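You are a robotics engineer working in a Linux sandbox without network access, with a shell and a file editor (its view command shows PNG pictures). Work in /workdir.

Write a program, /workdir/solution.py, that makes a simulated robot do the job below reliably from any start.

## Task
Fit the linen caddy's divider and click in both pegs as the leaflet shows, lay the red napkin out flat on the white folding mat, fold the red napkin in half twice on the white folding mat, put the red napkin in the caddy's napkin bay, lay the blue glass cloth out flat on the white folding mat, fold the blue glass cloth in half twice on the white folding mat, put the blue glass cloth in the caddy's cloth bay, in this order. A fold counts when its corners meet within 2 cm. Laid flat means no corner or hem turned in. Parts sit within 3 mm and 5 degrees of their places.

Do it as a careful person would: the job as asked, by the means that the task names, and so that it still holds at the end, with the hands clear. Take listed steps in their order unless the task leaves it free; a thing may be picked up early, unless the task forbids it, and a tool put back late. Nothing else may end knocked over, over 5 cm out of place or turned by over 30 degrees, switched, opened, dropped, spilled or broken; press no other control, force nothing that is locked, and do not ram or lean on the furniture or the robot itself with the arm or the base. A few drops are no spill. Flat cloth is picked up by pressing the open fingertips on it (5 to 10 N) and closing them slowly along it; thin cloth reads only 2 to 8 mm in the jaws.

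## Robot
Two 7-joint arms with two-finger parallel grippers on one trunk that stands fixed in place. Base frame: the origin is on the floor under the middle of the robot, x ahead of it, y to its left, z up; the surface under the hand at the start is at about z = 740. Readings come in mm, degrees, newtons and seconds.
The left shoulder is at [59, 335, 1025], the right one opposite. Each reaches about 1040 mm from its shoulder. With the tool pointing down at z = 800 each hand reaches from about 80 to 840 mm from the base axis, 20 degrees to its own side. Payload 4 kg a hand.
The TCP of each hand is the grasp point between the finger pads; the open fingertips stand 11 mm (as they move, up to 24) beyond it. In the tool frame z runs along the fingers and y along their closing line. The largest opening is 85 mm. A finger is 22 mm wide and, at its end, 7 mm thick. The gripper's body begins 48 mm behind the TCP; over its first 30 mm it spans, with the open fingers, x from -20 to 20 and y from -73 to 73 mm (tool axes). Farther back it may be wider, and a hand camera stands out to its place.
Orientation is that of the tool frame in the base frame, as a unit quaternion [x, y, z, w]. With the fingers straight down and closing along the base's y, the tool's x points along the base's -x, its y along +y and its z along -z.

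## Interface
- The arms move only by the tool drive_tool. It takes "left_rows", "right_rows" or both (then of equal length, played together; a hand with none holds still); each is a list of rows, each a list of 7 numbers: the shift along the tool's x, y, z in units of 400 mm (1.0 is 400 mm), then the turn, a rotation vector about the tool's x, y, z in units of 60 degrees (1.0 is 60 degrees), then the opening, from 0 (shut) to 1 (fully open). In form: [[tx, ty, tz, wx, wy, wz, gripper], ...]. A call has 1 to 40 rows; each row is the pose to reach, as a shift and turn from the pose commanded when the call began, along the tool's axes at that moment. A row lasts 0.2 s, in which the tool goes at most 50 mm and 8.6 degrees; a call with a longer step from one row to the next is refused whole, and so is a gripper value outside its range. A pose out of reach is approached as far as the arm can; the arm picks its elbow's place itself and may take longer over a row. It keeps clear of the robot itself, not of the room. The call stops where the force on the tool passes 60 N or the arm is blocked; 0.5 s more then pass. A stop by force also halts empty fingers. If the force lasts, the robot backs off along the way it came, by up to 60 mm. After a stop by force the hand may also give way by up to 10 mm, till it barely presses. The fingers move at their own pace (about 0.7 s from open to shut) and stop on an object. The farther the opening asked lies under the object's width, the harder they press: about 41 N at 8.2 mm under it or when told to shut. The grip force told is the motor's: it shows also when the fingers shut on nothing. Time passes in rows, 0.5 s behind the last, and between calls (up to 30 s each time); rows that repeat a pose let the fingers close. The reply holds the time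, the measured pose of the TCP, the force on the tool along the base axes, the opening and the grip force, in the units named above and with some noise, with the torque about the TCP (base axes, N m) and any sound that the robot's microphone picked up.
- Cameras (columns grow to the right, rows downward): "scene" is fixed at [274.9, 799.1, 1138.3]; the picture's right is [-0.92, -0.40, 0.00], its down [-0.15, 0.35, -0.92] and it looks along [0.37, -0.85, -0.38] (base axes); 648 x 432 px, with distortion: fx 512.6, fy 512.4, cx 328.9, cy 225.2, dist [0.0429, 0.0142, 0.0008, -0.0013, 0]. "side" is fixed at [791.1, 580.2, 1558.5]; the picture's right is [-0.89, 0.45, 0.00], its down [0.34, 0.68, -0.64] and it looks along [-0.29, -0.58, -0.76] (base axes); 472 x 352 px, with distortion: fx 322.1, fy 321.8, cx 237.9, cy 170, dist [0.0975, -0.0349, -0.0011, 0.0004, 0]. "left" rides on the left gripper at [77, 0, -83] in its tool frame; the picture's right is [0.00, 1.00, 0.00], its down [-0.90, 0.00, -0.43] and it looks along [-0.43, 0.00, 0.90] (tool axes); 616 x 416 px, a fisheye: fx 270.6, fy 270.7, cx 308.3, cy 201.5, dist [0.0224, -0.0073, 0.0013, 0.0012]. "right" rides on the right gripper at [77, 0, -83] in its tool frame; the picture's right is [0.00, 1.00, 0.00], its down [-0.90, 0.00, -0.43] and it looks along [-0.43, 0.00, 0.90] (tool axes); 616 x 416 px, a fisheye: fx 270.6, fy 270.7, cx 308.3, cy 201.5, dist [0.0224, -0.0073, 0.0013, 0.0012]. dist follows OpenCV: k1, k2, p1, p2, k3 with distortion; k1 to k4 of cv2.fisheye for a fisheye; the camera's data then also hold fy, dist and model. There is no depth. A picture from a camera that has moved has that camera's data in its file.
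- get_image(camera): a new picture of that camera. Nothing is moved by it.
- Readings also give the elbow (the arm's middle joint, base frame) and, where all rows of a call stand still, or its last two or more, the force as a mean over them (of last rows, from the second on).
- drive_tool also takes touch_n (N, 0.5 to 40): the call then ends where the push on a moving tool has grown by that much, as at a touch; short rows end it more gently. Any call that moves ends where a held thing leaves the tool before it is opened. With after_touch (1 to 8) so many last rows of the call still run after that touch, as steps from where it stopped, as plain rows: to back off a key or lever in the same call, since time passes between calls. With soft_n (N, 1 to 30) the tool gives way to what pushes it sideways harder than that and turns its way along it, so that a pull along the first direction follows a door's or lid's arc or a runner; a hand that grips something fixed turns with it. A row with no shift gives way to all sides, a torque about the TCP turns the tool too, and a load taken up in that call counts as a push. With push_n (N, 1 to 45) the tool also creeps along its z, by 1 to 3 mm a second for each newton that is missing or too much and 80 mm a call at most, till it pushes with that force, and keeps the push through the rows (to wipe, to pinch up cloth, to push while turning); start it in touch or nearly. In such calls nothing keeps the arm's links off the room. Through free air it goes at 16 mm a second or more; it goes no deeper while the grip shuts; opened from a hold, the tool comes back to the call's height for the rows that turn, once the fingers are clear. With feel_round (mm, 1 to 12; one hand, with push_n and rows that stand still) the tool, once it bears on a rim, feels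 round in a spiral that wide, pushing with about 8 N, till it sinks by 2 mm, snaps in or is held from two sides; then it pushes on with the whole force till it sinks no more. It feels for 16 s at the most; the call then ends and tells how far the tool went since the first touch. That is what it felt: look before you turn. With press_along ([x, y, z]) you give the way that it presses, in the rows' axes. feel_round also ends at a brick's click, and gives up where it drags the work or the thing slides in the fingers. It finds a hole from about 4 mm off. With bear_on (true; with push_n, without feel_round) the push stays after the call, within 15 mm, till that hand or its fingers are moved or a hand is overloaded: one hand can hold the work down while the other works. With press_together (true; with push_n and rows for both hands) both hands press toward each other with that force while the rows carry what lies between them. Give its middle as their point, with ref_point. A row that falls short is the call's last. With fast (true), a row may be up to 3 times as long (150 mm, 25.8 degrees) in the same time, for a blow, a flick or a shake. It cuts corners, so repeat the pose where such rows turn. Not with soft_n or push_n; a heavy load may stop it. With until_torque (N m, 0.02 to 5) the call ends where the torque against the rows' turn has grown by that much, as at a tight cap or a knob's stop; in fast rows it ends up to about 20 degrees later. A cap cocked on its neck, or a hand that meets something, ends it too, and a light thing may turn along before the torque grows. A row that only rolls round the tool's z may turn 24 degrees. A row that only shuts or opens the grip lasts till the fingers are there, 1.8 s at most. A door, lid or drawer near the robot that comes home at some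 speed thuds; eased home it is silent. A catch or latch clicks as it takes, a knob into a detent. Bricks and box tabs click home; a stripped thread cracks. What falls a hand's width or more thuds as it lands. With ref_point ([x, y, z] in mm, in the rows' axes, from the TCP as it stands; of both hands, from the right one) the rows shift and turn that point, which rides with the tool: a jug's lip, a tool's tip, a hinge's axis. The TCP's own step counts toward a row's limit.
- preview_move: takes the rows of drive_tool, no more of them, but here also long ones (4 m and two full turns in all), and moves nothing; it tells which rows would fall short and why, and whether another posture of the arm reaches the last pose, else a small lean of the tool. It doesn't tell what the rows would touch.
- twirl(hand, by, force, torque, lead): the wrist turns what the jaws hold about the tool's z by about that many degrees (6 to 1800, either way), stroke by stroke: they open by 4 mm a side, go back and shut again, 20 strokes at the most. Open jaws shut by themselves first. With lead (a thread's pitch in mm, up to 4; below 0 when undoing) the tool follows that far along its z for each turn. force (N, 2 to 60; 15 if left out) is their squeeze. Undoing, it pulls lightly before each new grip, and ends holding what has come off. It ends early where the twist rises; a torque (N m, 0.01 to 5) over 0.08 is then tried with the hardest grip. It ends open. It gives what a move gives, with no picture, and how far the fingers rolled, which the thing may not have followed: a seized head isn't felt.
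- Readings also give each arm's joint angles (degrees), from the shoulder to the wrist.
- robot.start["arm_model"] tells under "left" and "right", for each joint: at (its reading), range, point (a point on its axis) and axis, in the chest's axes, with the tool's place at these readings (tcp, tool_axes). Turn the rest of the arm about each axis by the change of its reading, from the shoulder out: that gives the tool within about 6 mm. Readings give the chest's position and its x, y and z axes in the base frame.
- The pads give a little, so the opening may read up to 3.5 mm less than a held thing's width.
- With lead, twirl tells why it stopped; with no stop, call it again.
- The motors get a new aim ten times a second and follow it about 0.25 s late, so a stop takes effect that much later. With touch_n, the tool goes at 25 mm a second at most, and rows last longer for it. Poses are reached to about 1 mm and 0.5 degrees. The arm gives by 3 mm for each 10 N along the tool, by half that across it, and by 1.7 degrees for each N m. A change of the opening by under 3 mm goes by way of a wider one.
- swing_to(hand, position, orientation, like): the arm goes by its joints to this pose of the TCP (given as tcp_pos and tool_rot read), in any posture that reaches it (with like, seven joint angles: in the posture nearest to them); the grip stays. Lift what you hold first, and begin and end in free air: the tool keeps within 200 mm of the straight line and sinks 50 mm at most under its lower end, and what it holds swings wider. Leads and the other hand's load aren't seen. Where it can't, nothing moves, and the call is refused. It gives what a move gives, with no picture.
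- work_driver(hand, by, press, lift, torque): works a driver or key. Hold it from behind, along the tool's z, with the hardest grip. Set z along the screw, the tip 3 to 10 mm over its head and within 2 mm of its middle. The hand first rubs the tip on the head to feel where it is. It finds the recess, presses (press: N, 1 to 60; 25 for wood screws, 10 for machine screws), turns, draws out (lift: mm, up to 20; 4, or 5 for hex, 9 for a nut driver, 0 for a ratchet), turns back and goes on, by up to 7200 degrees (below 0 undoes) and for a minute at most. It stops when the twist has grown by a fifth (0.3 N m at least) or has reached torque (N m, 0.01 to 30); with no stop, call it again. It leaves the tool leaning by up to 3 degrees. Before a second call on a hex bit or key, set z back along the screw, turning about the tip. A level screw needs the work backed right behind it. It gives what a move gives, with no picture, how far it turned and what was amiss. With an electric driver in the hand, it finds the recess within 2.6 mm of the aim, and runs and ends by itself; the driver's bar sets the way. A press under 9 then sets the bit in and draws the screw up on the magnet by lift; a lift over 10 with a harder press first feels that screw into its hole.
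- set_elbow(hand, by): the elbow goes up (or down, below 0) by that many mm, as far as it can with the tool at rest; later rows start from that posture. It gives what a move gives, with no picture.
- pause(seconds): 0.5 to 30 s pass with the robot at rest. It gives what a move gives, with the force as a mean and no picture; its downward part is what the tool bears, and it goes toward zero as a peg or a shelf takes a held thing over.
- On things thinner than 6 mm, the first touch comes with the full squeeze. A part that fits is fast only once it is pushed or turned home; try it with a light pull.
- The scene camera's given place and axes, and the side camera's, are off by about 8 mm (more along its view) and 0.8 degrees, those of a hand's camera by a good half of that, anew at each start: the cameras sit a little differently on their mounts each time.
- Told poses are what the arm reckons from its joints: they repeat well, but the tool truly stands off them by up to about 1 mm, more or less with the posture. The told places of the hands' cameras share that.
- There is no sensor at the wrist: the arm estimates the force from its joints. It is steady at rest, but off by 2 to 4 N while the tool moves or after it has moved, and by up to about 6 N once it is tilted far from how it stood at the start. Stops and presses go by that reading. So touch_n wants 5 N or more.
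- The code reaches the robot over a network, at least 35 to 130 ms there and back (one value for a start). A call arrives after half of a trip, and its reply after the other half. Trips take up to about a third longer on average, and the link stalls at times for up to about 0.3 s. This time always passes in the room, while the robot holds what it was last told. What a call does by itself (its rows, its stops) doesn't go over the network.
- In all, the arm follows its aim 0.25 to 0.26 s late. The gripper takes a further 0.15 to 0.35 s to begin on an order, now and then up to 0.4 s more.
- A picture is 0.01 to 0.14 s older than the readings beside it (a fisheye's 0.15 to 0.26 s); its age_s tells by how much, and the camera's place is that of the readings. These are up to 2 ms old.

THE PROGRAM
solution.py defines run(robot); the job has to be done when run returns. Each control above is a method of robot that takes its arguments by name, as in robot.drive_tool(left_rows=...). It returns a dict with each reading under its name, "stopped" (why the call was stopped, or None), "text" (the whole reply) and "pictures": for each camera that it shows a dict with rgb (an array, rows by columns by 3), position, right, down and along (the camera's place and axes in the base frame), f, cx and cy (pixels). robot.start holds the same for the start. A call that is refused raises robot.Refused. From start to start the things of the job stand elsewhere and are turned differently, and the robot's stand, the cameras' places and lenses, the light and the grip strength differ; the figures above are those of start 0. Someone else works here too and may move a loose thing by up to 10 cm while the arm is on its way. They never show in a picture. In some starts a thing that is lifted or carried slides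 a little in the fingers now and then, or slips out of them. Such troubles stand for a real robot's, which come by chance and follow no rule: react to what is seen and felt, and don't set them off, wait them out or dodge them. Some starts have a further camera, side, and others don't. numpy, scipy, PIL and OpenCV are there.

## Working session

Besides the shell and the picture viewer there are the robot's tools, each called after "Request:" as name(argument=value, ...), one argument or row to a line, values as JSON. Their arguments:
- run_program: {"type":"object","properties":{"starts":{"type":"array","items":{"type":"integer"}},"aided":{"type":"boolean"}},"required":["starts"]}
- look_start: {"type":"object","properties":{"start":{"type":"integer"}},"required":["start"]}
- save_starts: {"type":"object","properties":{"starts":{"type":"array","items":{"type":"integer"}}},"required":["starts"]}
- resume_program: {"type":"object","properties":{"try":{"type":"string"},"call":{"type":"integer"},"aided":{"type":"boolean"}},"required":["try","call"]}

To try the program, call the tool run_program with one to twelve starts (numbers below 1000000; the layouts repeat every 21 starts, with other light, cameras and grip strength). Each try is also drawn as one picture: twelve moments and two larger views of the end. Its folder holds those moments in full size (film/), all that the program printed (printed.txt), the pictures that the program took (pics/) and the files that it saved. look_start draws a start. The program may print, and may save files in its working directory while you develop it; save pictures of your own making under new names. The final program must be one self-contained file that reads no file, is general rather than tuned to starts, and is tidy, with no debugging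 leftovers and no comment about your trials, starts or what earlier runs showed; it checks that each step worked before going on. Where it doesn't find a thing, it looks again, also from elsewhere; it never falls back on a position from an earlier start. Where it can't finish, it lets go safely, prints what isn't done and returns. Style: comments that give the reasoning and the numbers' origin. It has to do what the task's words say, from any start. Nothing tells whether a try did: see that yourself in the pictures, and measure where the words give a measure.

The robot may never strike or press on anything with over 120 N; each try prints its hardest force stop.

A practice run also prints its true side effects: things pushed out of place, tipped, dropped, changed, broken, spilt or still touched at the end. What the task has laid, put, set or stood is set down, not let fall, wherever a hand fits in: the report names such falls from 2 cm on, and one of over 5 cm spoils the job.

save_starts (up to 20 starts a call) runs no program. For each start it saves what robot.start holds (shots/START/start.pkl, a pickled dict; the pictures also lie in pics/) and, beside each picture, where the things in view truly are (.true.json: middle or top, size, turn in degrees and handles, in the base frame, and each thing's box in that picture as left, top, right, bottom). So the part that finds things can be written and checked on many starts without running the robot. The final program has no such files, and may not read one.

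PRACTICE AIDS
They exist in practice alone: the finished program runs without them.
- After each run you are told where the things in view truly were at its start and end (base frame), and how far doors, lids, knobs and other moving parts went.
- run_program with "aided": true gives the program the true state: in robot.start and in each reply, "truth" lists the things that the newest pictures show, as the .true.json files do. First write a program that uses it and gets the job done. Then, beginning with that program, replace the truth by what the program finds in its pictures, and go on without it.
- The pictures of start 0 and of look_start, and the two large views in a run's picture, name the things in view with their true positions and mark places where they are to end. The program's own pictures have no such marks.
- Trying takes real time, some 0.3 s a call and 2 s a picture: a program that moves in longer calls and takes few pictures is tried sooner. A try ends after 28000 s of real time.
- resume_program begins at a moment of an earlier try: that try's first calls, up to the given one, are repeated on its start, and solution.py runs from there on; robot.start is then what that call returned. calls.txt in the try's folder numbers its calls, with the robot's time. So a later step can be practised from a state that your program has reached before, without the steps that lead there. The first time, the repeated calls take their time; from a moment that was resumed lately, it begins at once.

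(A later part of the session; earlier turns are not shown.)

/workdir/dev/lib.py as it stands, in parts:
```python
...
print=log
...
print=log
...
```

```bash
cd /workdir; cat src/75_hands.py src/80_cloth.py
```

```text
# ---------------------------------------------------------------- handling cloth

# A point of a hand's course. `tips` are places for the fingertips' lowest point, all with the same
# tool axes; the fingers close along `way`; `pitch` puts the wrist ahead along it, and each degree
# that reach takes from the pitch costs `firm`.
Station = collections.namedtuple('Station', 'tips way pitch firm opening')
# A pinch: the outer finger lands `outside` an edge and sweeps `width` mm along `inward`.
Grip = collections.namedtuple('Grip', 'edge inward width outside')

HEM = (38, 6)  # width and outside for one layer; each further pair of layers wants 5 mm more
CORNER = (34, 2)
WIPE = 42.0
LEANS = np.arange(-44, 45, 4.0)


def pinch_station(bench, grip):
    """The outer finger is 2 to 3 mm the lower one, so that it scrapes under every layer."""
    middle = grip.edge + (grip.width / 2 - grip.outside) * grip.inward
    return Station([at(middle, bench.floor(middle))], grip.inward, -4 * (grip.outside > 3), 4, grip.width)


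def release_station(tips, way):
    """A pinched hem stands upright in the jaws; pitched ahead, it falls forward when they open."""
    return Station([tips, tips + WIPE * way], way, 15, 0.8, 20)


def hand_options(bench, hand, course, facing):
    """For each lean about the closing line: its cost and the poses along a course."""
    total, chosen = 0.1 * np.abs(LEANS) + 0.012 * LEANS ** 2, []
    for tips, way, pitch, firm, opening in course:
        changes = np.arange(-60, 61, 4.0) if firm < 1 else np.arange(-4, 5, 2.0)
        axes = turn(np.cross(UP, way), pitch + changes) @ tool(bearing(way) + 90 * facing, LEANS)[:, None]
        offsets = -TIP * axes[..., 2] + (np.abs(axes[..., 2, :2]) @ [11, opening / 2 + 4])[..., None] * UP
        cost = firm * np.abs(changes)
        for point in tips:
            cost = cost + np.interp(bench.bot.arm[hand].slack(point + offsets, axes), (-300, 6, 60), (900, 1, 0))
            if point[2] < CADDY_FLOOR + 60:
                cost = cost + 8 * np.maximum(3 - clearance(point + offsets, axes, opening, bench.obstacles()), 0)
        best = np.arange(len(LEANS)), cost.argmin(1)
        total = total + cost[best]
        chosen.append([(tips[0] + offset, rot, None) for offset, rot in zip(offsets[best], axes[best])])
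    return list(zip(total, zip(*chosen)))


def plan(bench, courses, facings=None):
    """The cheapest poses along one or two hands' courses that keep the arms apart, and their cost.

    A facing is 1 for the camera left of the way and -1 for right. Each hand keeps one lean
    throughout, since a change would twist the cloth in the jaws."""
    options = [sorted((option for facing in ((1, -1) if facings is None else facings[hand])
                       for option in hand_options(bench, hand, course, facing)), key=lambda option: option[0])[:30]
               for hand, course in courses.items()]
    for choice in sorted(itertools.product(*options), key=lambda choice: sum(cost for cost, _ in choice)):
        poses = {hand: list(option[1]) for hand, option in zip(courses, choice)}
        if len(poses) == 1 or all(bench.bot.gap(*pair) > 28 for pair in zip(poses['left'], poses['right'])):
            return sum(cost for cost, _ in choice), poses
    return np.inf, None


def planned(bench, courses, facings=None):
    cost, poses = plan(bench, courses, facings)
    print('  plan cost %.0f' % cost)  #DEV
    if poses is None:
        raise Setback('the arms would meet')
    return poses


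def holding(bot, hand):
    """Empty jaws read up to 1 mm, one layer of cloth 1.8 mm or more."""
    return bot.asked[hand] == 0 and bot.opening(hand) > 1.3


def pinch(bench, grips, poses):
    """Press the open fingertips down and close them slowly; the inner finger stays where it is."""
    bot = bench.bot
    for hand in set(HANDS) - set(grips):
        bench.alone(HANDS[hand == 'left'])
    bot.travel({h: (poses[h][0] + 35 * UP, poses[h][1], grip.width) for h, grip in grips.items()})
    bot.go({h: [(poses[h][0] + rise * UP, poses[h][1], None) for rise in (14, 5)] for h in grips}, step=30, rest=1)
    # A row that only shuts would last till the fingers are there, hence the 0.3 mm to and fro.
    shares = np.r_[0, 0, np.linspace(0, 1, 12), 1]
    bot.drive({h: [(bot.place(h) + (grip.width / 2 * share + 0.3 * (k % 2)) * grip.inward, bot.axes(h), grip.width * (1 - share))
                    for k, share in enumerate(shares)] for h, grip in grips.items()}, push_n=7)
    print('  pinched', {h[0]: (bot.opening(h), round(float(length(yaw_and_lean(bot.axes(h))[1]))), round(bot.force(h)[2].item())) for h in grips}, bot.state['stopped'])  #DEV
    if not all(holding(bot, h) for h in grips):
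        raise Setback('the fingers missed the cloth')


def release(bench, ways):
    """Open while moving on, so that the rear finger stays behind the cloth and then strokes it down."""
    bot = bench.bot
    starts = {h: bot.place(h) for h in ways}
    bot.drive({h: [(starts[h] + ahead * way, bot.axes(h), 20) for ahead in (0, 2.5, 5, 7.5, 10, 10)] for h, way in ways.items()})
    bot.go({h: [(starts[h] + WIPE * way + rise * UP, None, None) for rise in (0, 30)] for h, way in ways.items()}, step=12)


def stroke(bench, start, end, height):
    """Sweep shut fingertips along just over the cloth; they turn down what stands up or is turned in on top."""
    bot, way = bench.bot, unit(at(end - start, 0))
    course = [Station([at(start, MAT_TOP + height), at(end, MAT_TOP + height)], way, 0, 0.5, 0)]
    _, poses = min((plan(bench, {hand: course}) for hand in HANDS), key=lambda option: option[0])
    (hand, ((place, axes, _),)), = poses.items()
    bot.travel({hand: (place + 30 * UP, axes, 0), HANDS[hand == 'left']: bot.parked(HANDS[hand == 'left'])})
    bot.move(hand, place, step=15, rest=1)
    bot.go({hand: [(place + at(end - start, rise), None, None) for rise in (0, 30)]}, step=12)


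def facing_of(bot, hand, way):
    return (1 if np.cross(way, bot.axes(hand)[:, 0])[2] > 0 else -1,)


def drag(bench, hand):
    """Let the cloth hang from one hand and lay it out along the mat's diagonal; a corner trails."""
    bot = bench.bot
    start, end = bench.on_mat(140, -215), bench.on_mat(-125, 110)
    way = unit(end - start)
    # The longest hang is the diagonal, 400 mm.
    course = [Station([start + (end - start) * share + rise * UP], way, 0, 0.1, 0)
              for share, rise in ((0, 400), (0.1, 330), (0.5, 150), (0.85, 40))]
    poses = plan(bench, {hand: course + [Station([end + 10 * UP], way, 0, 0.3, 30)]})[1][hand]
    bot.go({hand: bot.route(hand, poses[0], 1000)}, rest=2)
    bot.go({hand: poses[1:]}, step=35)
    head = bot.tips(hand)
    bot.go({hand: [(None, None, 30)] * 2 + [(bot.place(hand) + 60 * UP, None, 30)]})
    return head, way


def put_down(bench):
    """After a setback: lay down whatever cloth is still held, and lift the hands clear."""
    bot = bench.bot
    high = [h for h in HANDS if holding(bot, h) and bot.tips(h)[2] > CADDY_RIM][-1:]
    free = [h for h in HANDS if h not in high]
    bot.go({h: [(None, None, max(bot.asked[h], 30))] * 2 for h in free})
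    bot.travel({h: bot.parked(h) for h in free})
    for hand in high:
        drag(bench, hand)


def curtain(bench, depth, span, hang):
    """Courses that lay a curtain on the mat toward the robot, its pinched line ending `depth` before the middle."""
    way = -bench.mat_axes[:, 0]
    # The hand on the caddy's side stays 45 mm from its wall.
    aside = min(-2, 145 - span / 2)
    courses = {}
    for hand, side in (('left', 1), ('right', -1)):
        def tips(x, rise):
            return bench.on_mat(x, aside + side * span / 2, MAT_TOP + rise)
        # The hem touches down short of the holder, and from then on the hands go faster ahead than down.
        courses[hand] = [Station([tips(x, rise)], way, 5, 0.1, 0) for x, rise in (
            (165, hang + 35), (160, hang + 8), (95, hang - 35), (45 - depth, 55))] + [release_station(tips(-depth, 6), way)]
    return courses


def spread(bench, grips, poses, size):
    """Lift the cloth by two pinches, pull it taut between them and lay it out. Returns the span."""
    bot = bench.bot
    pinch(bench, grips, poses)
    line = bot.tips('left') - bot.tips('right')
    span = length(line[:2])
    # Each camera keeps pointing to or from the other hand, so the corners aren't twisted.
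    facings = {h: (-1 if bot.axes(h)[:, 0] @ line > 0 else 1,) for h in HANDS}
    hem = grips['left'].outside > 3

    courses = curtain(bench, 0, span - 10 * (not hem), size[1] - 20 if hem else 300)
    poses = planned(bench, {h: course[:1] for h, course in courses.items()}, facings)
    bot.go({h: bot.route(h, poses[h][0], 870) for h in HANDS}, step=40, rest=2)
    if not hem:
        # The force reading shifts by a few newtons whenever the arms start to move, so the first step sets its zero.
        across, zero = bench.mat_axes[:, 1], None
        while span < length(size):
            span = length((bot.tips('left') - bot.tips('right'))[:2]) + 10
            bot.go({h: [(bot.place(h) + side * 5 * across, None, None)] for h, side in zip(HANDS, (1, -1))})
            pull = (bot.force('right') - bot.force('left')) @ across / 2
            zero = pull if zero is None else zero
            print('   span %.0f pull %.1f' % (span, pull - zero), end='')  #DEV
            if pull - zero > 3:
                span -= 1.2 * (pull - zero) + 3
                break
    if not all(holding(bot, h) for h in HANDS):
        raise Setback('the cloth slid from the fingers')
    held = grips['left'].width - grips['left'].outside if hem else 12
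    drop = size[1] if hem else np.clip(size.prod() / (span + 2 * held), 200, 320)
    poses = planned(bench, curtain(bench, min(drop / 2, 152) - held - 3 if drop > 230 else 130, span, drop - held), facings)
    cloth_probe(bench, 'hanging span %.0f' % span)  #DEV
    bot.go(poses, step=30)
    heads = [bot.tips(h) for h in HANDS]
    release(bench, {h: -bench.mat_axes[:, 0] for h in HANDS})
    return heads, span


# ---------------------------------------------------------------- laying flat

def pair_plan(bench, grips):
    """Which hand takes which of two grips: cost, grips and poses by hand."""
    best = np.inf, None, None
    for one, other in (grips, grips[::-1]):
        line = one.edge - other.edge
        if unit(line) @ bench.mat_axes[:, 1] > -0.15:
            # Cameras that face each other need 230 mm between the hands.
            facings = {h: (1, -1) if length(line) > 270 else (1 if np.cross(grip.inward, away)[2] > 0 else -1,)
                       for h, grip, away in (('left', one, line), ('right', other, -line))}
            if 270 >= length(line) > 170:
                facings[HANDS[int(line[0] > 0)]] = (1, -1)
            cost, poses = plan(bench, {'left': [pinch_station(bench, one)], 'right': [pinch_station(bench, other)]}, facings)
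            if cost < best[0]:
                best = cost, {'left': one, 'right': other}, {h: poses[h][0] for h in HANDS}
    return best


def hem_grips(one, other, shares, layers):
    """Pinches at shares of the hem that runs counter-clockwise from one corner to the other."""
    return [Grip(one + share * (other - one), np.cross(UP, unit(other - one)), HEM[0] + 5 * (layers // 2), HEM[1])
            for share in shares]


def flaws(outline, size):
    """By how many mm the outline falls short of a flat rectangle: at each corner, along each side, in each length."""
    corners, gaps = outline.quadrangle()
    ends = [int(length(outline.rim - corner).argmin()) for corner in corners]
    waves = np.array([outline.waviness(ends[k - 1], ends[k]) for k in range(4)])
    sides = length(corners - np.roll(corners, 1, 0))
    wanted = min((np.tile(size, 2), np.tile(size[::-1], 2)), key=lambda wanted: np.abs(wanted - sides).sum())
    return corners, gaps, waves, wanted - sides


def corner_odds(outline, trail):
    """The outline's vertices with the chance that each is a corner of the cloth.

    A crease meets a hem at 90 degrees or more, so a sharper vertex is a corner unless a pinch made
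    it. What trails last behind the hands hung lowest, and that is always a corner."""
    vertices, odds = outline.vertices(), []
    for vertex in vertices:
        chance = np.interp(vertex.angle, (95, 115, 150), (0.85, 0.35, 0.05))
        if trail is None:
            chance *= 0.6
        else:
            heads, way = trail
            if vertex.point @ way < (outline.rim @ way).min() + 12:
                chance = max(chance, np.interp(vertex.angle, (110, 150), (0.95, 0.5)))
            for head, was in heads:
                if length((vertex.point - head)[:2]) < 50:
                    chance = was * np.interp(vertex.angle, (110, 150), (1, 0.5))
        odds.append(chance)
    return vertices, odds


def spreading_moves(outline, size, trail, rng):
    """Ways to take the cloth with both hands, as (promise, grips, their odds of being corners, size as it hangs)."""
    moves = []
    if outline.area > 0.8 * size.prod():
        corners, gaps, waves, short = flaws(outline, size)
        for k in range(4):
            # The cleanest hem goes on top, and the rest falls open below it.
            blemish = gaps[k - 1] + gaps[k] + waves[k] + max(short[k], 0)
            moves.append((1.6 - blemish / 60, hem_grips(corners[k - 1], corners[k], 40), (0.9, 0.9),
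                          size if abs(length(corners[k] - corners[k - 1]) + short[k] - size[0]) < 1 else size[::-1]))
    vertices, odds = corner_odds(outline, trail)
    for (a, p), (b, q) in itertools.combinations(zip(vertices, odds), 2):
        apart = length(a.point - b.point)
        if apart < 140:
            continue
        match = np.interp(min(np.abs(apart + 6 - size)), (12, 35), (1, 0))
        straight = min(outline.waviness(a.index, b.index), outline.waviness(b.index, a.index)) < 14
        # Two neighbouring corners end the search; one corner and any other point bring its neighbour to light.
        neighbours = 0 if apart > size.max() + 15 else 0.55 + 0.3 * match + 0.15 * straight
        both = max(p * q, 0.5 * match * max(p, q))
        promise = both * neighbours + 0.3 * max(p, q) * (1 - both * neighbours)
        moves.append((promise, [Grip(v.point, v.inward, *CORNER) for v in (a, b)], (p, q), size))
        if match > 0.7 and straight and max(a.angle, b.angle) < 115 and min(a.angle, b.angle) > 65:
            first, last = (a, b) if outline.waviness(a.index, b.index) < 14 else (b, a)
            moves.append((promise + 0.05, hem_grips(first.point, last.point, 35), (p, q),
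                          size if np.abs(apart + 6 - size).argmin() == 0 else size[::-1]))
    # A little chance keeps a move that fails from being chosen for ever.
    return sorted(moves, key=lambda move: -move[0] * rng.uniform(0.9, 1.1))


def is_flat(bench, outline, size):
    """Flat, square to the mat, and with room on the mat for a finger outside each hem."""
    if outline.area < 0.9 * size.prod():
        return False
    corners, gaps, waves, short = flaws(outline, size)
    local = (corners - bench.mat) @ bench.mat_axes
    print('  flat? gaps', gaps, 'waves', waves, 'short', short, 'local', local[:, :2].round().tolist())  #DEV
    return (gaps.max() < 11 and waves.max() < 12 and short.max() < 14 and np.all(np.abs(local[:, :2]) < MAT_HALF - 6)
            and abs(wrap(bearing(local[1] - local[0]), 90)) < 10)


def drag_by_a_corner(bench, outline, trail, rng):
    """Take the likeliest corner that a hand reaches, and drag the cloth over the mat by it."""
    options = []
    for vertex, chance in zip(*corner_odds(outline, trail)):
        for hand, veer in itertools.product(HANDS, (0, -30, 30)):
            grip = Grip(vertex.point, turn(UP, veer) @ vertex.inward, 40, 2)
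            cost, poses = plan(bench, {hand: [pinch_station(bench, grip)]})
            options.append((cost + 0.1 * abs(veer) + 10 * (hand == 'left') - 40 * chance * rng.uniform(0.8, 1.2),
                            hand, grip, poses[hand][0], chance))
    if not options:
        raise Setback('the cloth shows no corner')
    _, hand, grip, pose, chance = min(options, key=lambda option: option[0])
    mark(bench, 'drag', [grip], [chance])  #DEV
    pinch(bench, {hand: grip}, {hand: pose})
    head, way = drag(bench, hand)
    return [(head, chance)], way


def spread_once(bench, outline, size, trail, rng):
    """The most promising move that the arms can make. Returns where the hands let go, and their way."""
    if length((outline.middle - bench.mat)[:2]) < 200:
        for promise, grips, odds, hanging in spreading_moves(outline, size, trail, rng)[:8]:
            for veers in [(0, 0)] + [(a, b) for a in (25, -25) for b in (25, -25)] * (grips[0].outside < 3):
                veered = [grip._replace(inward=turn(UP, veer) @ grip.inward) for grip, veer in zip(grips, veers)]
                cost, taken, poses = pair_plan(bench, veered)
                if cost < 45:
                    mark(bench, 'pair %.2f cost %.0f' % (promise, cost), veered, odds)  #DEV
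                    heads, _ = spread(bench, taken, poses, hanging)
                    return list(zip(heads, odds if taken['left'] is veered[0] else odds[::-1])), -bench.mat_axes[:, 0]
    return drag_by_a_corner(bench, outline, trail, rng)


def lay_flat(bench, colour, around):
    size, trail, rng = CLOTH_SIDES[colour], None, np.random.default_rng(len(bench.eyes.album['left']) + int(bench.bot.state['time_s']))
    for _ in range(ROUNDS):
        outline = see_cloth(bench, colour, around)
        if is_flat(bench, outline, size):
            return outline
        try:
            trail, around = spread_once(bench, outline, size, trail, rng), bench.mat
        except Setback as trouble:
            print('Laying out the %s cloth: %s.' % (colour, trouble))
            put_down(bench)
            trail, around = None, outline.middle
    raise Setback("the %s cloth won't lie flat" % colour)


# ---------------------------------------------------------------- folding

def fold(bench, outline, ways, layers):
    """Lay one hem on the opposite one, along whichever of the ways the arms reach best.

    The first fold takes both hands. For the second the hem is half as long, and one hand carries it."""
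    bot = bench.bot
    corners, options = outline.quadrangle()[0], []
    for k in range(4):
        shares = (0.17, 0.83) if layers == 1 else (0.5,)
        grips = hem_grips(corners[k - 1], corners[k], shares, layers)
        goals = hem_grips(corners[k - 3], corners[k - 2], shares[::-1], layers)
        way = grips[0].inward
        if max(way @ wanted for wanted in ways) < 0.8:
            continue
        courses = []
        for grip, goal in zip(grips, goals):
            # What stands up in the jaws reaches ahead again when stroked down, and the stroke adds 3 mm.
            held = grip.width - grip.outside
            start, end = at(grip.edge + held * way, MAT_TOP), at(goal.edge + (held + 3) * goal.inward, MAT_TOP + 6 + 2 * layers)
            # The arc stays a tenth inside the half circle about the crease, so the lower layer isn't lifted.
            arc = [Station([start + (end - start) * s + 0.45 * length(end - start) * np.sin(np.pi * s) ** 0.8 * UP],
                           turn(UP, s * wrap(bearing(-goal.inward) - bearing(way))) @ way, 19 * s - 4, 0.15, 0)
                   for s in np.arange(1, 8) / 8]
            courses.append([pinch_station(bench, grip)] + arc + [release_station(end, -goal.inward)])
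        rims = [np.abs((grip.edge - (grip.outside + 2) * way - bench.mat) @ bench.mat_axes)[:2] - MAT_HALF for grip in grips]
        for hands in [HANDS[:1], HANDS[1:]] if len(grips) == 1 else [HANDS[::1 if grips[0].edge[1] > grips[1].edge[1] else -1]]:
            cost, poses = plan(bench, dict(zip(hands, courses)))
            options.append((cost + 20 * max(np.max(rims), 0), dict(zip(hands, grips)), poses, way))
    print('  fold options', [(np.round(o[0]).item(), round(bearing(o[3])), list(o[1])) for o in options])  #DEV
    cost, grips, poses, way = min(options, key=lambda option: option[0])
    if poses is None:
        raise Setback('the arms would meet')
    pinch(bench, grips, {h: poses[h][0] for h in grips})
    cloth_probe(bench, 'pinched')  #DEV
    bot.go({h: poses[h][1:] for h in grips}, step=25, rest=1)
    cloth_probe(bench, 'over')  #DEV
    release(bench, {h: way for h in grips})
    return way


def stow(bench, colour, outline, way):
    """Take the packet by its open edge, which lies along `way`, and lay it into its bay."""
    bot, caddy = bench.bot, bench.caddy
    corners = outline.quadrangle()[0]
    k = max(range(4), key=lambda k: (corners[k - 1] + corners[k]) @ way)
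    cost, grips, poses = pair_plan(bench, hem_grips(corners[k - 1], corners[k], (0.19, 0.81), 4))
    if poses is None:
        raise Setback('the arms would meet')
    pinch(bench, grips, poses)
    line = bot.tips('left') - bot.tips('right')
    way = -caddy.x if caddy.x[0] > 0 else caddy.x
    end = length(corners[k] - corners[k - 3]) / 2 - (grips['left'].width - grips['left'].outside) - 2
    courses = {}
    for hand, side in zip(HANDS, (1, -1)):
        middle = caddy.bay(colour) + side * length(line[:2]) / 2 * np.cross(way, UP)
        courses[hand] = [Station([middle + ahead * way + rise * UP], way, 15, 0.2, 0) for ahead, rise in (
            (-45, 185), (-50, 120), (0, 88), (end - 4, 40))] + [release_station(middle + end * way + 11 * UP, way)]
    poses = planned(bench, courses, {h: facing_of(bot, h, way) for h in HANDS})
    bot.go({h: [(bot.place(h) + 15 * grips[h].inward + 50 * UP, None, None)] for h in HANDS}, step=25)
    bot.go({h: bot.route(h, poses[h][0], 950) for h in HANDS}, step=25, rest=2)
    cloth_probe(bench, 'above bay')  #DEV
    bot.go({h: poses[h][1:] for h in HANDS}, step=15, rest=1)
    cloth_probe(bench, 'down')  #DEV
    release(bench, {h: way for h in HANDS})


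def do_cloth(bench, colour):
    x, y, _ = bench.mat_axes.T
    bench.colour = colour  #DEV
    outline = lay_flat(bench, colour, bench.on_mat(0, -350))
    checkpoint(bench, 'flat')  #DEV
    fold(bench, outline, (y, -y), 1)
    outline = see_cloth(bench, colour, bench.mat)
    checkpoint(bench, 'once')  #DEV
    way = fold(bench, outline, (x, -x), 2)
    outline = see_cloth(bench, colour, outline.middle)
    checkpoint(bench, 'twice')  #DEV
    stow(bench, colour, outline, way)
    see_cloth(bench, colour, bench.caddy.bay(colour))
ROUNDS = 8
```

```bash
cd /workdir; cat dev/devhead.py dev/mk.sh dev/e24.py dev/e26.py dev/looks.sh dev/looks.py dev/fake.py; ls runs | tail -30; nproc; free -g
```

```text
# ---- dev helpers
import time, os, sys, json, pickle
np.set_printoptions(precision=1, suppress=True, linewidth=200)
def show(b,h,tag=''):
    s=b.state; print(tag,h,'t',s['time_s'],'p',s[h+'_tcp_pos'],'F',s[h+'_contact_force'],'o',s[h+'_opening'],'gf',s[h+'_grasp_force'],'q',np.round(s[h+'_joint angles']).astype(int).tolist(), ('STOP '+s['stopped'][:90]) if s['stopped'] else '')
def truth(b,name):
    for t in b.state.get('truth',[]):
        if t['name']==name: return t
def T(b,N,tag=''):
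    t=truth(b,N); print(tag,'t=%.1f'%b.state['time_s'],t and (np.array(t['own_corners']).astype(int).tolist(),t['lies_open'],t['top_z']))
def loadpic(f):
    c={k:(np.array(v) if isinstance(v,list) else v) for k,v in json.load(open(f.replace('.png','.json'))).items()}
    c['rgb']=cv2.imread(f)[...,::-1].copy(); return c
def ortho(c,x0,x1,y0,y1,z,res=1.0):
    xs=np.arange(x1,x0,-res); ys=np.arange(y1,y0,-res); X,Y=np.meshgrid(xs,ys,indexing='ij')
    uv=project(c,np.stack([X,Y,np.full_like(X,z)],-1)).astype(np.float32)
    return cv2.remap(c['rgb'],uv[...,0],uv[...,1],cv2.INTER_CUBIC)
_logf=None
def log(*a):
    global _logf
    if _logf is None: _logf=open('log.txt','w')
    _logf.write(' '.join(str(x) for x in a)+'\n'); _logf.flush()
_print=print
print=log
def tool_of(c):
    F=camera_axes(c); M=np.array([[0,1,0],[-.9,0,-.43],[-.43,0,.9]]).T; M/=np.linalg.norm(M,axis=0); R=F@np.linalg.inv(M); return c['position']-R@[77,0,-83],R
def loadhand(f,err=None,g=85):
    c=loadpic(f); p,R=tool_of(c)
    if err is not None: c=remounted(c,err)
    c['free']=free_pixels(c,p,R,g); return c
_mounts={}
def tool_at(c,s,h):
    if (s,h) not in _mounts:
        st=pickle.load(open('/workdir/shots/%d/start.pkl'%s,'rb')); c0=st['pictures'][h]; R=Rotation.from_quat(st[h+'_tool_rot']).as_matrix()
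        _mounts[s,h]=(R.T@(np.array(c0['position'])-st[h+'_tcp_pos']),R.T@camera_axes(c0),st[h+'_opening'])
    t,M,g=_mounts[s,h]; R=Rotation.from_matrix(camera_axes(c)@np.linalg.inv(M)).as_matrix(); return c['position']-R@t,R,g
def probe(bench,what,tag=''):
    b=bench.bot
    if 'truth' not in b.state: return
    n={'red':'red marker peg','blue':'blue marker peg','divider':'caddy divider'}[what]
    b.picture('scene'); t=truth(b,n); c=truth(b,'linen caddy')
    print('   TRUTH',tag,what,t and (t['centre'],t['yaw'],t['tilt']),'caddy',c and (c['centre'][:2],c['yaw']))
def log(*a,end='\n'):
    global _logf
    if _logf is None: _logf=open('log.txt','w')
    _logf.write(' '.join(str(x) for x in a)+end); _logf.flush()
print=log
_NAMES={'red':'red napkin','blue':'blue glass cloth'}
_n=[0]; _last={}
def cloth_truth(bench):
    t=truth(bench.bot,_NAMES[bench.colour]) if 'truth' in bench.bot.state else None
    return t
def spreads(c):
    d=lambda i,j:int(np.linalg.norm(c[i]-c[j]))
    return [d(0,1),d(1,2),d(2,3),d(3,0),d(0,2),d(1,3)]
def cloth_probe(bench,tag):
    t=cloth_truth(bench)
    if t:
        c=np.array(t['own_corners']); print('  TRUTH',tag,'t=%.0f'%bench.bot.state['time_s'],(c-at(bench.mat,742)).astype(int).tolist(),'open',t['lies_open'],'top',int(t['top_z'])-742,'d',spreads(c))
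def sketch(bench,colour,cam,outline,target):
    _n[0]+=1; bench.colour=colour
    v=TopView(cam,target,260,744,1.0); im=np.ascontiguousarray(v.rgb[::-1,::-1,::-1])
    px=lambda p:(int(round(519-(p[1]-v.origin[1]))),int(round(519-(p[0]-v.origin[0]))))
    t=cloth_truth(bench)
    if outline is not None:
        for p in outline.rim[::3]: cv2.circle(im,px(p),0,(0,255,0),-1)
    if t:
        for k,p in enumerate(t['own_corners']): cv2.circle(im,px(p),4,(0,255,255),1); cv2.putText(im,'%d:%d'%(k,p[2]-742),(px(p)[0]+5,px(p)[1]),0,0.5,(0,0,0),1)
    cv2.putText(im,'%d t%.0f %s'%(_n[0],bench.bot.state['time_s'],t and t['lies_open']),(5,25),0,0.8,(255,0,255),2)
    _last.update(im=im,px=px,name='look%02d.jpg'%_n[0]); cv2.imwrite(_last['name'],im)
    pickle.dump(dict(colour=colour,rim=outline and outline.rim,truth=t,mat=bench.mat,cam={k:x for k,x in cam.items() if k not in ('red','blue','white','grey','light')},tint=bench.eyes.tint[cam['hand']],target=target),open('look%02d.pkl'%_n[0],'wb'))
    print('LOOK',_n[0],colour,outline and 'area %.2f box %s whole %s'%(outline.area/CLOTH_SIDES[colour].prod(),length(outline.box-np.roll(outline.box,1,0))[:2],outline.whole)); cloth_probe(bench,'')
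def mark(bench,tag,grips,odds):
    t=cloth_truth(bench); near=[]
    for g in grips:
        cv2.arrowedLine(_last['im'],_last['px'](g.edge-g.outside*g.inward),_last['px'](g.edge+(g.width-g.outside)*g.inward),(255,0,255),2)
        if t: d=length((np.array(t['own_corners'])-g.edge)[:,:2]); near.append((int(d.argmin()),int(d.min())))
    cv2.putText(_last['im'],tag,(5,510),0,0.7,(255,0,255),2); cv2.imwrite(_last['name'],_last['im'])
    print(' MOVE',tag,'hem' if grips[0].outside>3 else '',np.round(odds,2).tolist(),near)
def checkpoint(bench,tag):
    api=bench.bot.api; ov=bench.overview; al=bench.eyes.album; st=bench.bot.state
    bench.bot.api=None; bench.overview=[]; bench.eyes.album={h:[None]*8 for h in HANDS}; bench.bot.state={k:v for k,v in st.items() if k!='pictures'}
    d={k:v for k,v in bench.__dict__.items() if k not in ('bot','eyes','caddy')}
    pickle.dump(dict(bench=d,caddy=bench.caddy.__dict__,error=bench.eyes.error,tint=bench.eyes.tint,arm_model=st['arm_model']),open('bench.pkl','wb'))
    bench.bot.api=api; bench.overview=ov; bench.eyes.album=al; bench.bot.state=st
    print('CHECKPOINT',tag,'t',st['time_s'],'real %.0f'%(time.time()-_t0))
_t0=time.time()
def restored(robot,folder):
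    d=pickle.load(open('/workdir/runs/%s/bench.pkl'%folder,'rb')); robot.start.setdefault('arm_model',d['arm_model']); robot.start.setdefault('pictures',{})
    bench=Bench(robot); bench.__dict__.update(d['bench']); bench.caddy=Caddy.__new__(Caddy); bench.caddy.__dict__.update(d['caddy'])
    bench.eyes.error,bench.eyes.tint=d['error'],d['tint']; bench.eyes.album={h:[None]*8 for h in HANDS}
    return bench
def own(bench): return np.array(cloth_truth(bench)['own_corners'])
def joints(bench,tag=''): print('   q',tag,{h[0]:np.round(bench.bot.state[h+'_joint angles']).astype(int).tolist() for h in HANDS})
#!/bin/bash
# mk.sh experiment.py -> solution.py (library + dev helpers + experiment); also dev/lib.py
cd /workdir
cat src/[1-8]*.py dev/devhead.py > dev/lib.py
[ -n "$1" ] && cat dev/lib.py "$1" > solution.py && python3 -m py_compile solution.py
exit 0
import traceback
def run(robot):
    bench=Bench(robot); bench.survey()
    for f,a in ((fit_divider,()),(fit_peg_home,('blue',)),(fit_peg_home,('red',))):
        try: f(bench,*a)
        except Setback as e: print('SETBACK',e)
    checkpoint(bench,'parts')
    for colour in ('red',):
        try: do_cloth(bench,colour)
        except Setback as e: print('SETBACK',e); put_down(bench)
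    checkpoint(bench,'end')
def run(robot):
    bench=restored(robot,'029_start2'); bot=bench.bot; bench.colour=colour='red'; bot.picture('right')
    x,y,_=bench.mat_axes.T
    c=own(bench); u=unit(at(c[1]-c.mean(0),0)); stroke(bench,c[1]-40*u,c[1]+35*u,3.5); joints(bench)
    o=see_cloth(bench,colour,bench.mat); joints(bench)
    w=fold(bench,o,(x,-x),1); joints(bench); o=see_cloth(bench,colour,bench.mat); joints(bench); checkpoint(bench,'once')
    fold(bench,o,(y,-y),2); joints(bench); o=see_cloth(bench,colour,o.middle); joints(bench); checkpoint(bench,'twice'); bot.picture('scene')
    stow(bench,colour,o,w); joints(bench); see_cloth(bench,colour,bench.caddy.bay(colour)); bot.picture('scene'); checkpoint(bench,'end')
#!/bin/bash
# looks.sh RUNDIR... : montage of look sketches -> view/a.png
cd /workdir; python3 dev/mont.py view/a.png ${COLS:-5} ${SC:-0.62} $(for d in "$@"; do ls runs/$d/look*.jpg; done)
import sys,glob; sys.path.insert(0,'/workdir/dev')
from ov import *
ims=[]
for d in sys.argv[1:]:
    L=[l for l in open(d+'/log.txt') if l.startswith('LOOK')]
    fs=[f for f in sorted(glob.glob(d+'/pics/*.png')) if '/000_' not in f]
    for l,f in zip(L,fs):
        cs=eval(l[l.index('('):])[0]; m=np.mean(cs,0)
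        ims.append(ov(f,cs,m[0]-190,m[0]+190,m[1]-230,m[1]+230,res=1.2))
mont(ims,5,'/workdir/view/a.png')
"""A kinematic stand-in for the robot: checks that the planning code runs, and the poses' slack."""
import sys,pickle; sys.path.insert(0,'/workdir/dev')
import numpy as np, lib
from lib import *
from truths import truth as true_things
print=lib.print=lib._print
class Api:
    Refused=KeyError
    def __init__(s,start):
        s.start=pickle.load(open('/workdir/shots/%d/start.pkl'%start,'rb')); s.st=dict(s.start); s.worst=(1e9,1e9); s.bot=None
    def drive_tool(s,left_rows=None,right_rows=None,**k):
        P={}
        for h,rows in (('left',left_rows),('right',right_rows)):
            p,R=np.array(s.st[h+'_tcp_pos']),Rotation.from_quat(s.st[h+'_tool_rot']).as_matrix()
            if rows is None: P[h]=[(p,R)]*40; continue
            P[h]=[(p+R@np.array(r[:3])*400,R@Rotation.from_rotvec(np.radians(np.array(r[3:6])*60)).as_matrix()) for r in rows]
            s.st[h+'_tcp_pos']=P[h][-1][0].tolist(); s.st[h+'_tool_rot']=Rotation.from_matrix(P[h][-1][1]).as_quat().tolist(); s.st[h+'_opening']=max(rows[-1][6]*85,2)
        sl=min(s.bot.arm[h].slack(*q) for h in P for q in P[h]); g=min(s.bot.gap(a,b) for a,b in zip(P['left'],P['right']))
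        s.worst=(min(s.worst[0],sl),min(s.worst[1],g)); s.st['time_s']+=0.5+0.2*len(left_rows or right_rows)
        return dict(s.st,stopped=None)
def fake(start):
    api=Api(start); b=Bench(api); api.bot=b.bot; t=true_things(start)
    b.mat=np.array(t['white folding mat']['top']); b.mat_axes=np.eye(3)
    b.caddy=Caddy(b.mat+[-61,399.2,38],b.mat+[139,399.2,38]); h=b.mat+[207,0,0]
    b.holder=[(h-[0,75,0],h+[0,75,0],35,HOLDER_TOP)]; b.colour='red'
    home(b); return b,api
def home(b):
    api=b.bot.api
    for h,pose in (('left',b.bot.parked('left')),('right',b.bot.viewing('right',b.mat,330))):
        api.st[h+'_tcp_pos']=pose[0].tolist(); api.st[h+'_tool_rot']=Rotation.from_matrix(pose[1]).as_quat().tolist()
    b.bot.state.update(api.st); api.worst=(1e9,1e9)
def rect(b,x0,x1,y0,y1):
    c=[b.on_mat(*p,744) for p in ((x0,y0),(x1,y0),(x1,y1),(x0,y1))]
    return Outline(np.concatenate([np.linspace(c[k-1],c[k],100,endpoint=False) for k in range(4)]),True)
023_start0
024_start1
024_start11
024_start14
024_start15
024_start16
024_start5
025_start0
025_start11
026_start0
026_start10
026_start12
026_start3
026_start4
026_start6
026_start7
026_start8
027_start12
027_start15
027_start32
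028_start0
028_start12
028_start15
028_start32
029_start1
029_start11
029_start2
029_start5
030_start2
031_start2
2
               total        used        free      shared  buff/cache   available
Mem:               3           0           3           0           0           3
Swap:              0           0           0
```

View /workdir/start0/pics/000_side.png

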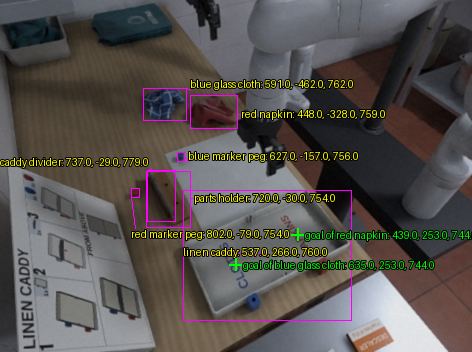

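```bash
cd /workdir; python3 -c "
import json
t=json.load(open('shots/0/pics/000_scene.true.json')) if __import__('os').path.exists('shots/0/pics/000_scene.true.json') else None
print(json.dumps(t)[:5000])
"; ls shots/0 shots/0/pics; cat runs/031_start2/log.txt; ls runs/031_start2 runs/031_start2/film
```

```text
{"time_s": 0.0, "things": [{"name": "caddy divider", "centre": [737.0, -29.0, 779.0], "size": [188.0, 4.0, 50.0], "yaw": -86.0, "tilt": 0, "foot_top_z": [754.0, 804.0], "box": [263, 202, 305, 252]}, {"name": "red marker peg", "centre": [802.0, -79.0, 754.0], "size": [22.0, 22.0, 28.0], "yaw": -17.0, "tilt": 0, "foot_top_z": [740.0, 768.0], "box": [265, 212, 275, 226]}, {"name": "blue marker peg", "centre": [627.0, -157.0, 756.0], "size": [22.0, 22.0, 28.0], "yaw": 151.0, "tilt": 0, "foot_top_z": [742.0, 770.0], "box": [357, 212, 367, 227]}, {"name": "red napkin", "centre": [448.0, -328.0, 759.0], "corners": [[380.0, -400.0, 758.0], [487.0, -404.0, 741.0], [522.0, -301.0, 759.0], [391.0, -232.0, 744.0]], "top_z": 813.0, "own_corners": [[470.0, -340.0, 741.0], [373.0, -248.0, 741.0], [367.0, -292.0, 741.0], [442.0, -376.0, 741.0]], "lies_open": 0.25, "box": [427, 182, 503, 233]}, {"name": "white folding mat", "top": [498.0, -35.0, 742.0], "size": [350.0, 344.0], "yaw": 90.0}, {"name": "caddy's napkin bay", "top": [439.0, 253.0, 744.0], "size": [184.0, 184.0], "yaw": 90.0}, {"name": "blue glass cloth", "centre": [591.0, -462.0, 762.0], "corners": [[499.0, -493.0, 751.0], [572.0, -537.0, 745.0], [658.0, -461.0, 741.0], [593.0, -367.0, 750.0]], "top_z": 821.0, "own_corners": [[521.0, -461.0, 743.0], [561.0, -524.0, 741.0], [643.0, -514.0, 741.0], [577.0, -440.0, 741.0]], "lies_open": 0.23, "box": [387, 162, 452, 200]}, {"name": "caddy's cloth bay", "top": [635.0, 253.0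, 744.0], "size": [184.0, 184.0], "yaw": 90.0}, {"name": "linen caddy", "centre": [537.0, 266.0, 760.0], "size": [392.0, 223.0, 40.0], "yaw": 0.0, "tilt": 0, "foot_top_z": [740.0, 780.0], "box": [149, 259, 479, 433]}, {"name": "parts holder", "centre": [720.0, -30.0, 754.0], "size": [200.0, 60.0, 28.0], "yaw": -86.0, "tilt": 0, "foot_top_z": [740.0, 768.0], "box": [258, 214, 326, 264]}]}
shots/0:
pics
start.pkl

shots/0/pics:
000_left.json
000_left.png
000_left.true.json
000_right.json
000_right.png
000_right.true.json
000_scene.json
000_scene.png
000_scene.true.json
000_side.json
000_side.png
000_side.true.json
   q  {'l': [-44, 5, -14, 105, 0, 60, 10], 'r': [63, 44, 8, 90, -7, 46, -3]}
LOOK 1 red area 0.97 box [295.7 302.5] whole True
  TRUTH  t=291 [[141, 160, 1], [-149, 135, 15], [-149, -136, 11], [145, -128, 4]] open 0.95 top 16 d [292, 272, 295, 289, 415, 396]
   q  {'l': [-44, 5, -13, 106, -1, 60, 12], 'r': [47, 14, 17, 98, -6, 53, 6]}
  fold options [(4.0, 3, ['left', 'right']), (8.0, 180, ['right', 'left'])]
  pinched {'l': (1.8, 6, 5), 'r': (1.8, 4, 6)} None
  TRUTH pinched t=300 [[141, 160, 1], [-135, 122, 18], [-124, -134, 12], [145, -128, 4]] open 0.88 top 25 d [280, 257, 270, 289, 397, 377]
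  TRUTH over t=304 [[141, 161, 1], [92, 135, 31], [128, -122, 20], [145, -128, 9]] open 0.44 top 31 d [63, 260, 21, 290, 284, 270]
   q  {'l': [13, 76, -40, 24, 28, 96, 61], 'r': [24, 71, 30, 32, -30, 95, -99]}
LOOK 2 red area 0.49 box [152.6 304.3] whole True
  TRUTH  t=315 [[141, 161, 1], [150, 136, 1], [162, -114, 6], [146, -129, 1]] open 0.5 top 19 d [26, 251, 22, 291, 276, 266]
   q  {'l': [-50, 6, -19, 105, 0, 60, 11], 'r': [40, 14, 7, 99, -2, 52, 2]}
CHECKPOINT once t 314.6 real 76
  fold options [(12.0, -82, ['left']), (0.0, -82, ['right']), (3.0, 98, ['left']), (2.0, 98, ['right'])]
  pinched {'r': (2.4, 4, 6)} None
  TRUTH pinched t=323 [[126, 152, 11], [147, 136, 2], [162, -114, 6], [146, -129, 1]] open 0.47 top 22 d [27, 251, 22, 282, 269, 266]
  TRUTH over t=327 [[117, -68, 24], [125, -112, 2], [163, -117, 7], [146, -129, 2]] open 0.24 top 40 d [49, 38, 21, 71, 69, 27]
   q  {'l': [-50, 6, -19, 105, 0, 60, 11], 'r': [6, 47, -2, 84, -17, 50, 11]}
LOOK 3 red area 0.25 box [156. 150.] whole True
  TRUTH  t=334 [[132, -91, 42], [126, -111, 2], [163, -117, 5], [146, -129, 1]] open 0.26 top 42 d [45, 37, 21, 57, 54, 26]
   q  {'l': [-50, 5, -19, 106, 0, 60, 10], 'r': [29, 24, -1, 84, 1, 57, 0]}
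CHECKPOINT twice t 333.8 real 125
  pinched {'l': (3.8, 13, 7), 'r': (7.7, 9, 6)} None
  plan cost 81
  TRUTH above bay t=351 [[-23, 254, 212], [-16, 239, 193], [-15, 233, 190], [17, 369, 65]] open 0.12 top 213 d [25, 6, 187, 191, 31, 185]
  TRUTH down t=356 [[-110, 255, 39], [-98, 240, 24], [-96, 233, 22], [16, 369, 5]] open 0.22 top 46 d [24, 7, 177, 174, 31, 173]
SHORT ["row 1 (row 1: the arm would meet the robot's body; short by 11.0 mm and 0.0 degrees)"]
runs/031_start2:
bench.pkl
calls.txt
film
film.png
log.txt
look01.jpg
look01.pkl
look02.jpg
look02.pkl
look03.jpg
look03.pkl
pics
printed.txt
solution.py

runs/031_start2/film:
00_281s.png
01_296s.png
02_296s.png
03_315s.png
04_315s.png
05_331s.png
06_331s.png
07_334s.png
08_334s.png
09_356s.png
10_356s.png
11_358s.png
```

```bash
cd /workdir; ls runs/031_start2/pics; cat dev/mont.py dev/crop.py; python3 dev/mont.py view/a.png 3 1.0 runs/031_start2/look0*.jpg
```

```text
152_right.json
152_right.png
153_right.json
153_right.png
158_right.json
158_right.png
168_right.json
168_right.png
177_right.json
177_right.png
178_scene.json
178_scene.png
import cv2,numpy as np,sys
def mont(ims,cols,out,scale=1.0,labels=None):
    ims=[cv2.imread(i) if isinstance(i,str) else i for i in ims]
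    ims=[cv2.resize(i,None,fx=scale,fy=scale,interpolation=cv2.INTER_AREA if scale<1 else cv2.INTER_CUBIC) for i in ims]
    h=max(i.shape[0] for i in ims); w=max(i.shape[1] for i in ims)
    rows=(len(ims)+cols-1)//cols
    M=np.zeros((rows*h,cols*w,3),np.uint8)
    for k,i in enumerate(ims):
        if i.ndim==2: i=cv2.cvtColor(i,cv2.COLOR_GRAY2BGR)
        r,c=divmod(k,cols); M[r*h:r*h+i.shape[0],c*w:c*w+i.shape[1]]=i
        if labels: cv2.putText(M,str(labels[k]),(c*w+4,r*h+16),0,0.55,(0,255,255),1,cv2.LINE_AA)
    cv2.imwrite(out,M)
if __name__=='__main__':
    out=sys.argv[1];cols=int(sys.argv[2]);sc=float(sys.argv[3]);fs=sys.argv[4:]
    mont(fs,cols,out,sc,[f.split('/')[-1] for f in fs])
import sys,cv2,numpy as np
out,cols,x0,x1,y0,y1,sc=sys.argv[1],int(sys.argv[2]),*map(int,sys.argv[3:7]),float(sys.argv[7]); ims=[]
for f in sys.argv[8:]:
    im=cv2.resize(cv2.imread(f)[y0:y1,x0:x1],None,fx=sc,fy=sc,interpolation=cv2.INTER_CUBIC); cv2.putText(im,f.split('/')[-1][:9],(3,14),0,0.5,(0,255,255),1); ims.append(im)
while len(ims)%cols: ims.append(ims[0]*0)
cv2.imwrite(out,np.vstack([np.hstack(ims[i:i+cols]) for i in range(0,len(ims),cols)]))
```

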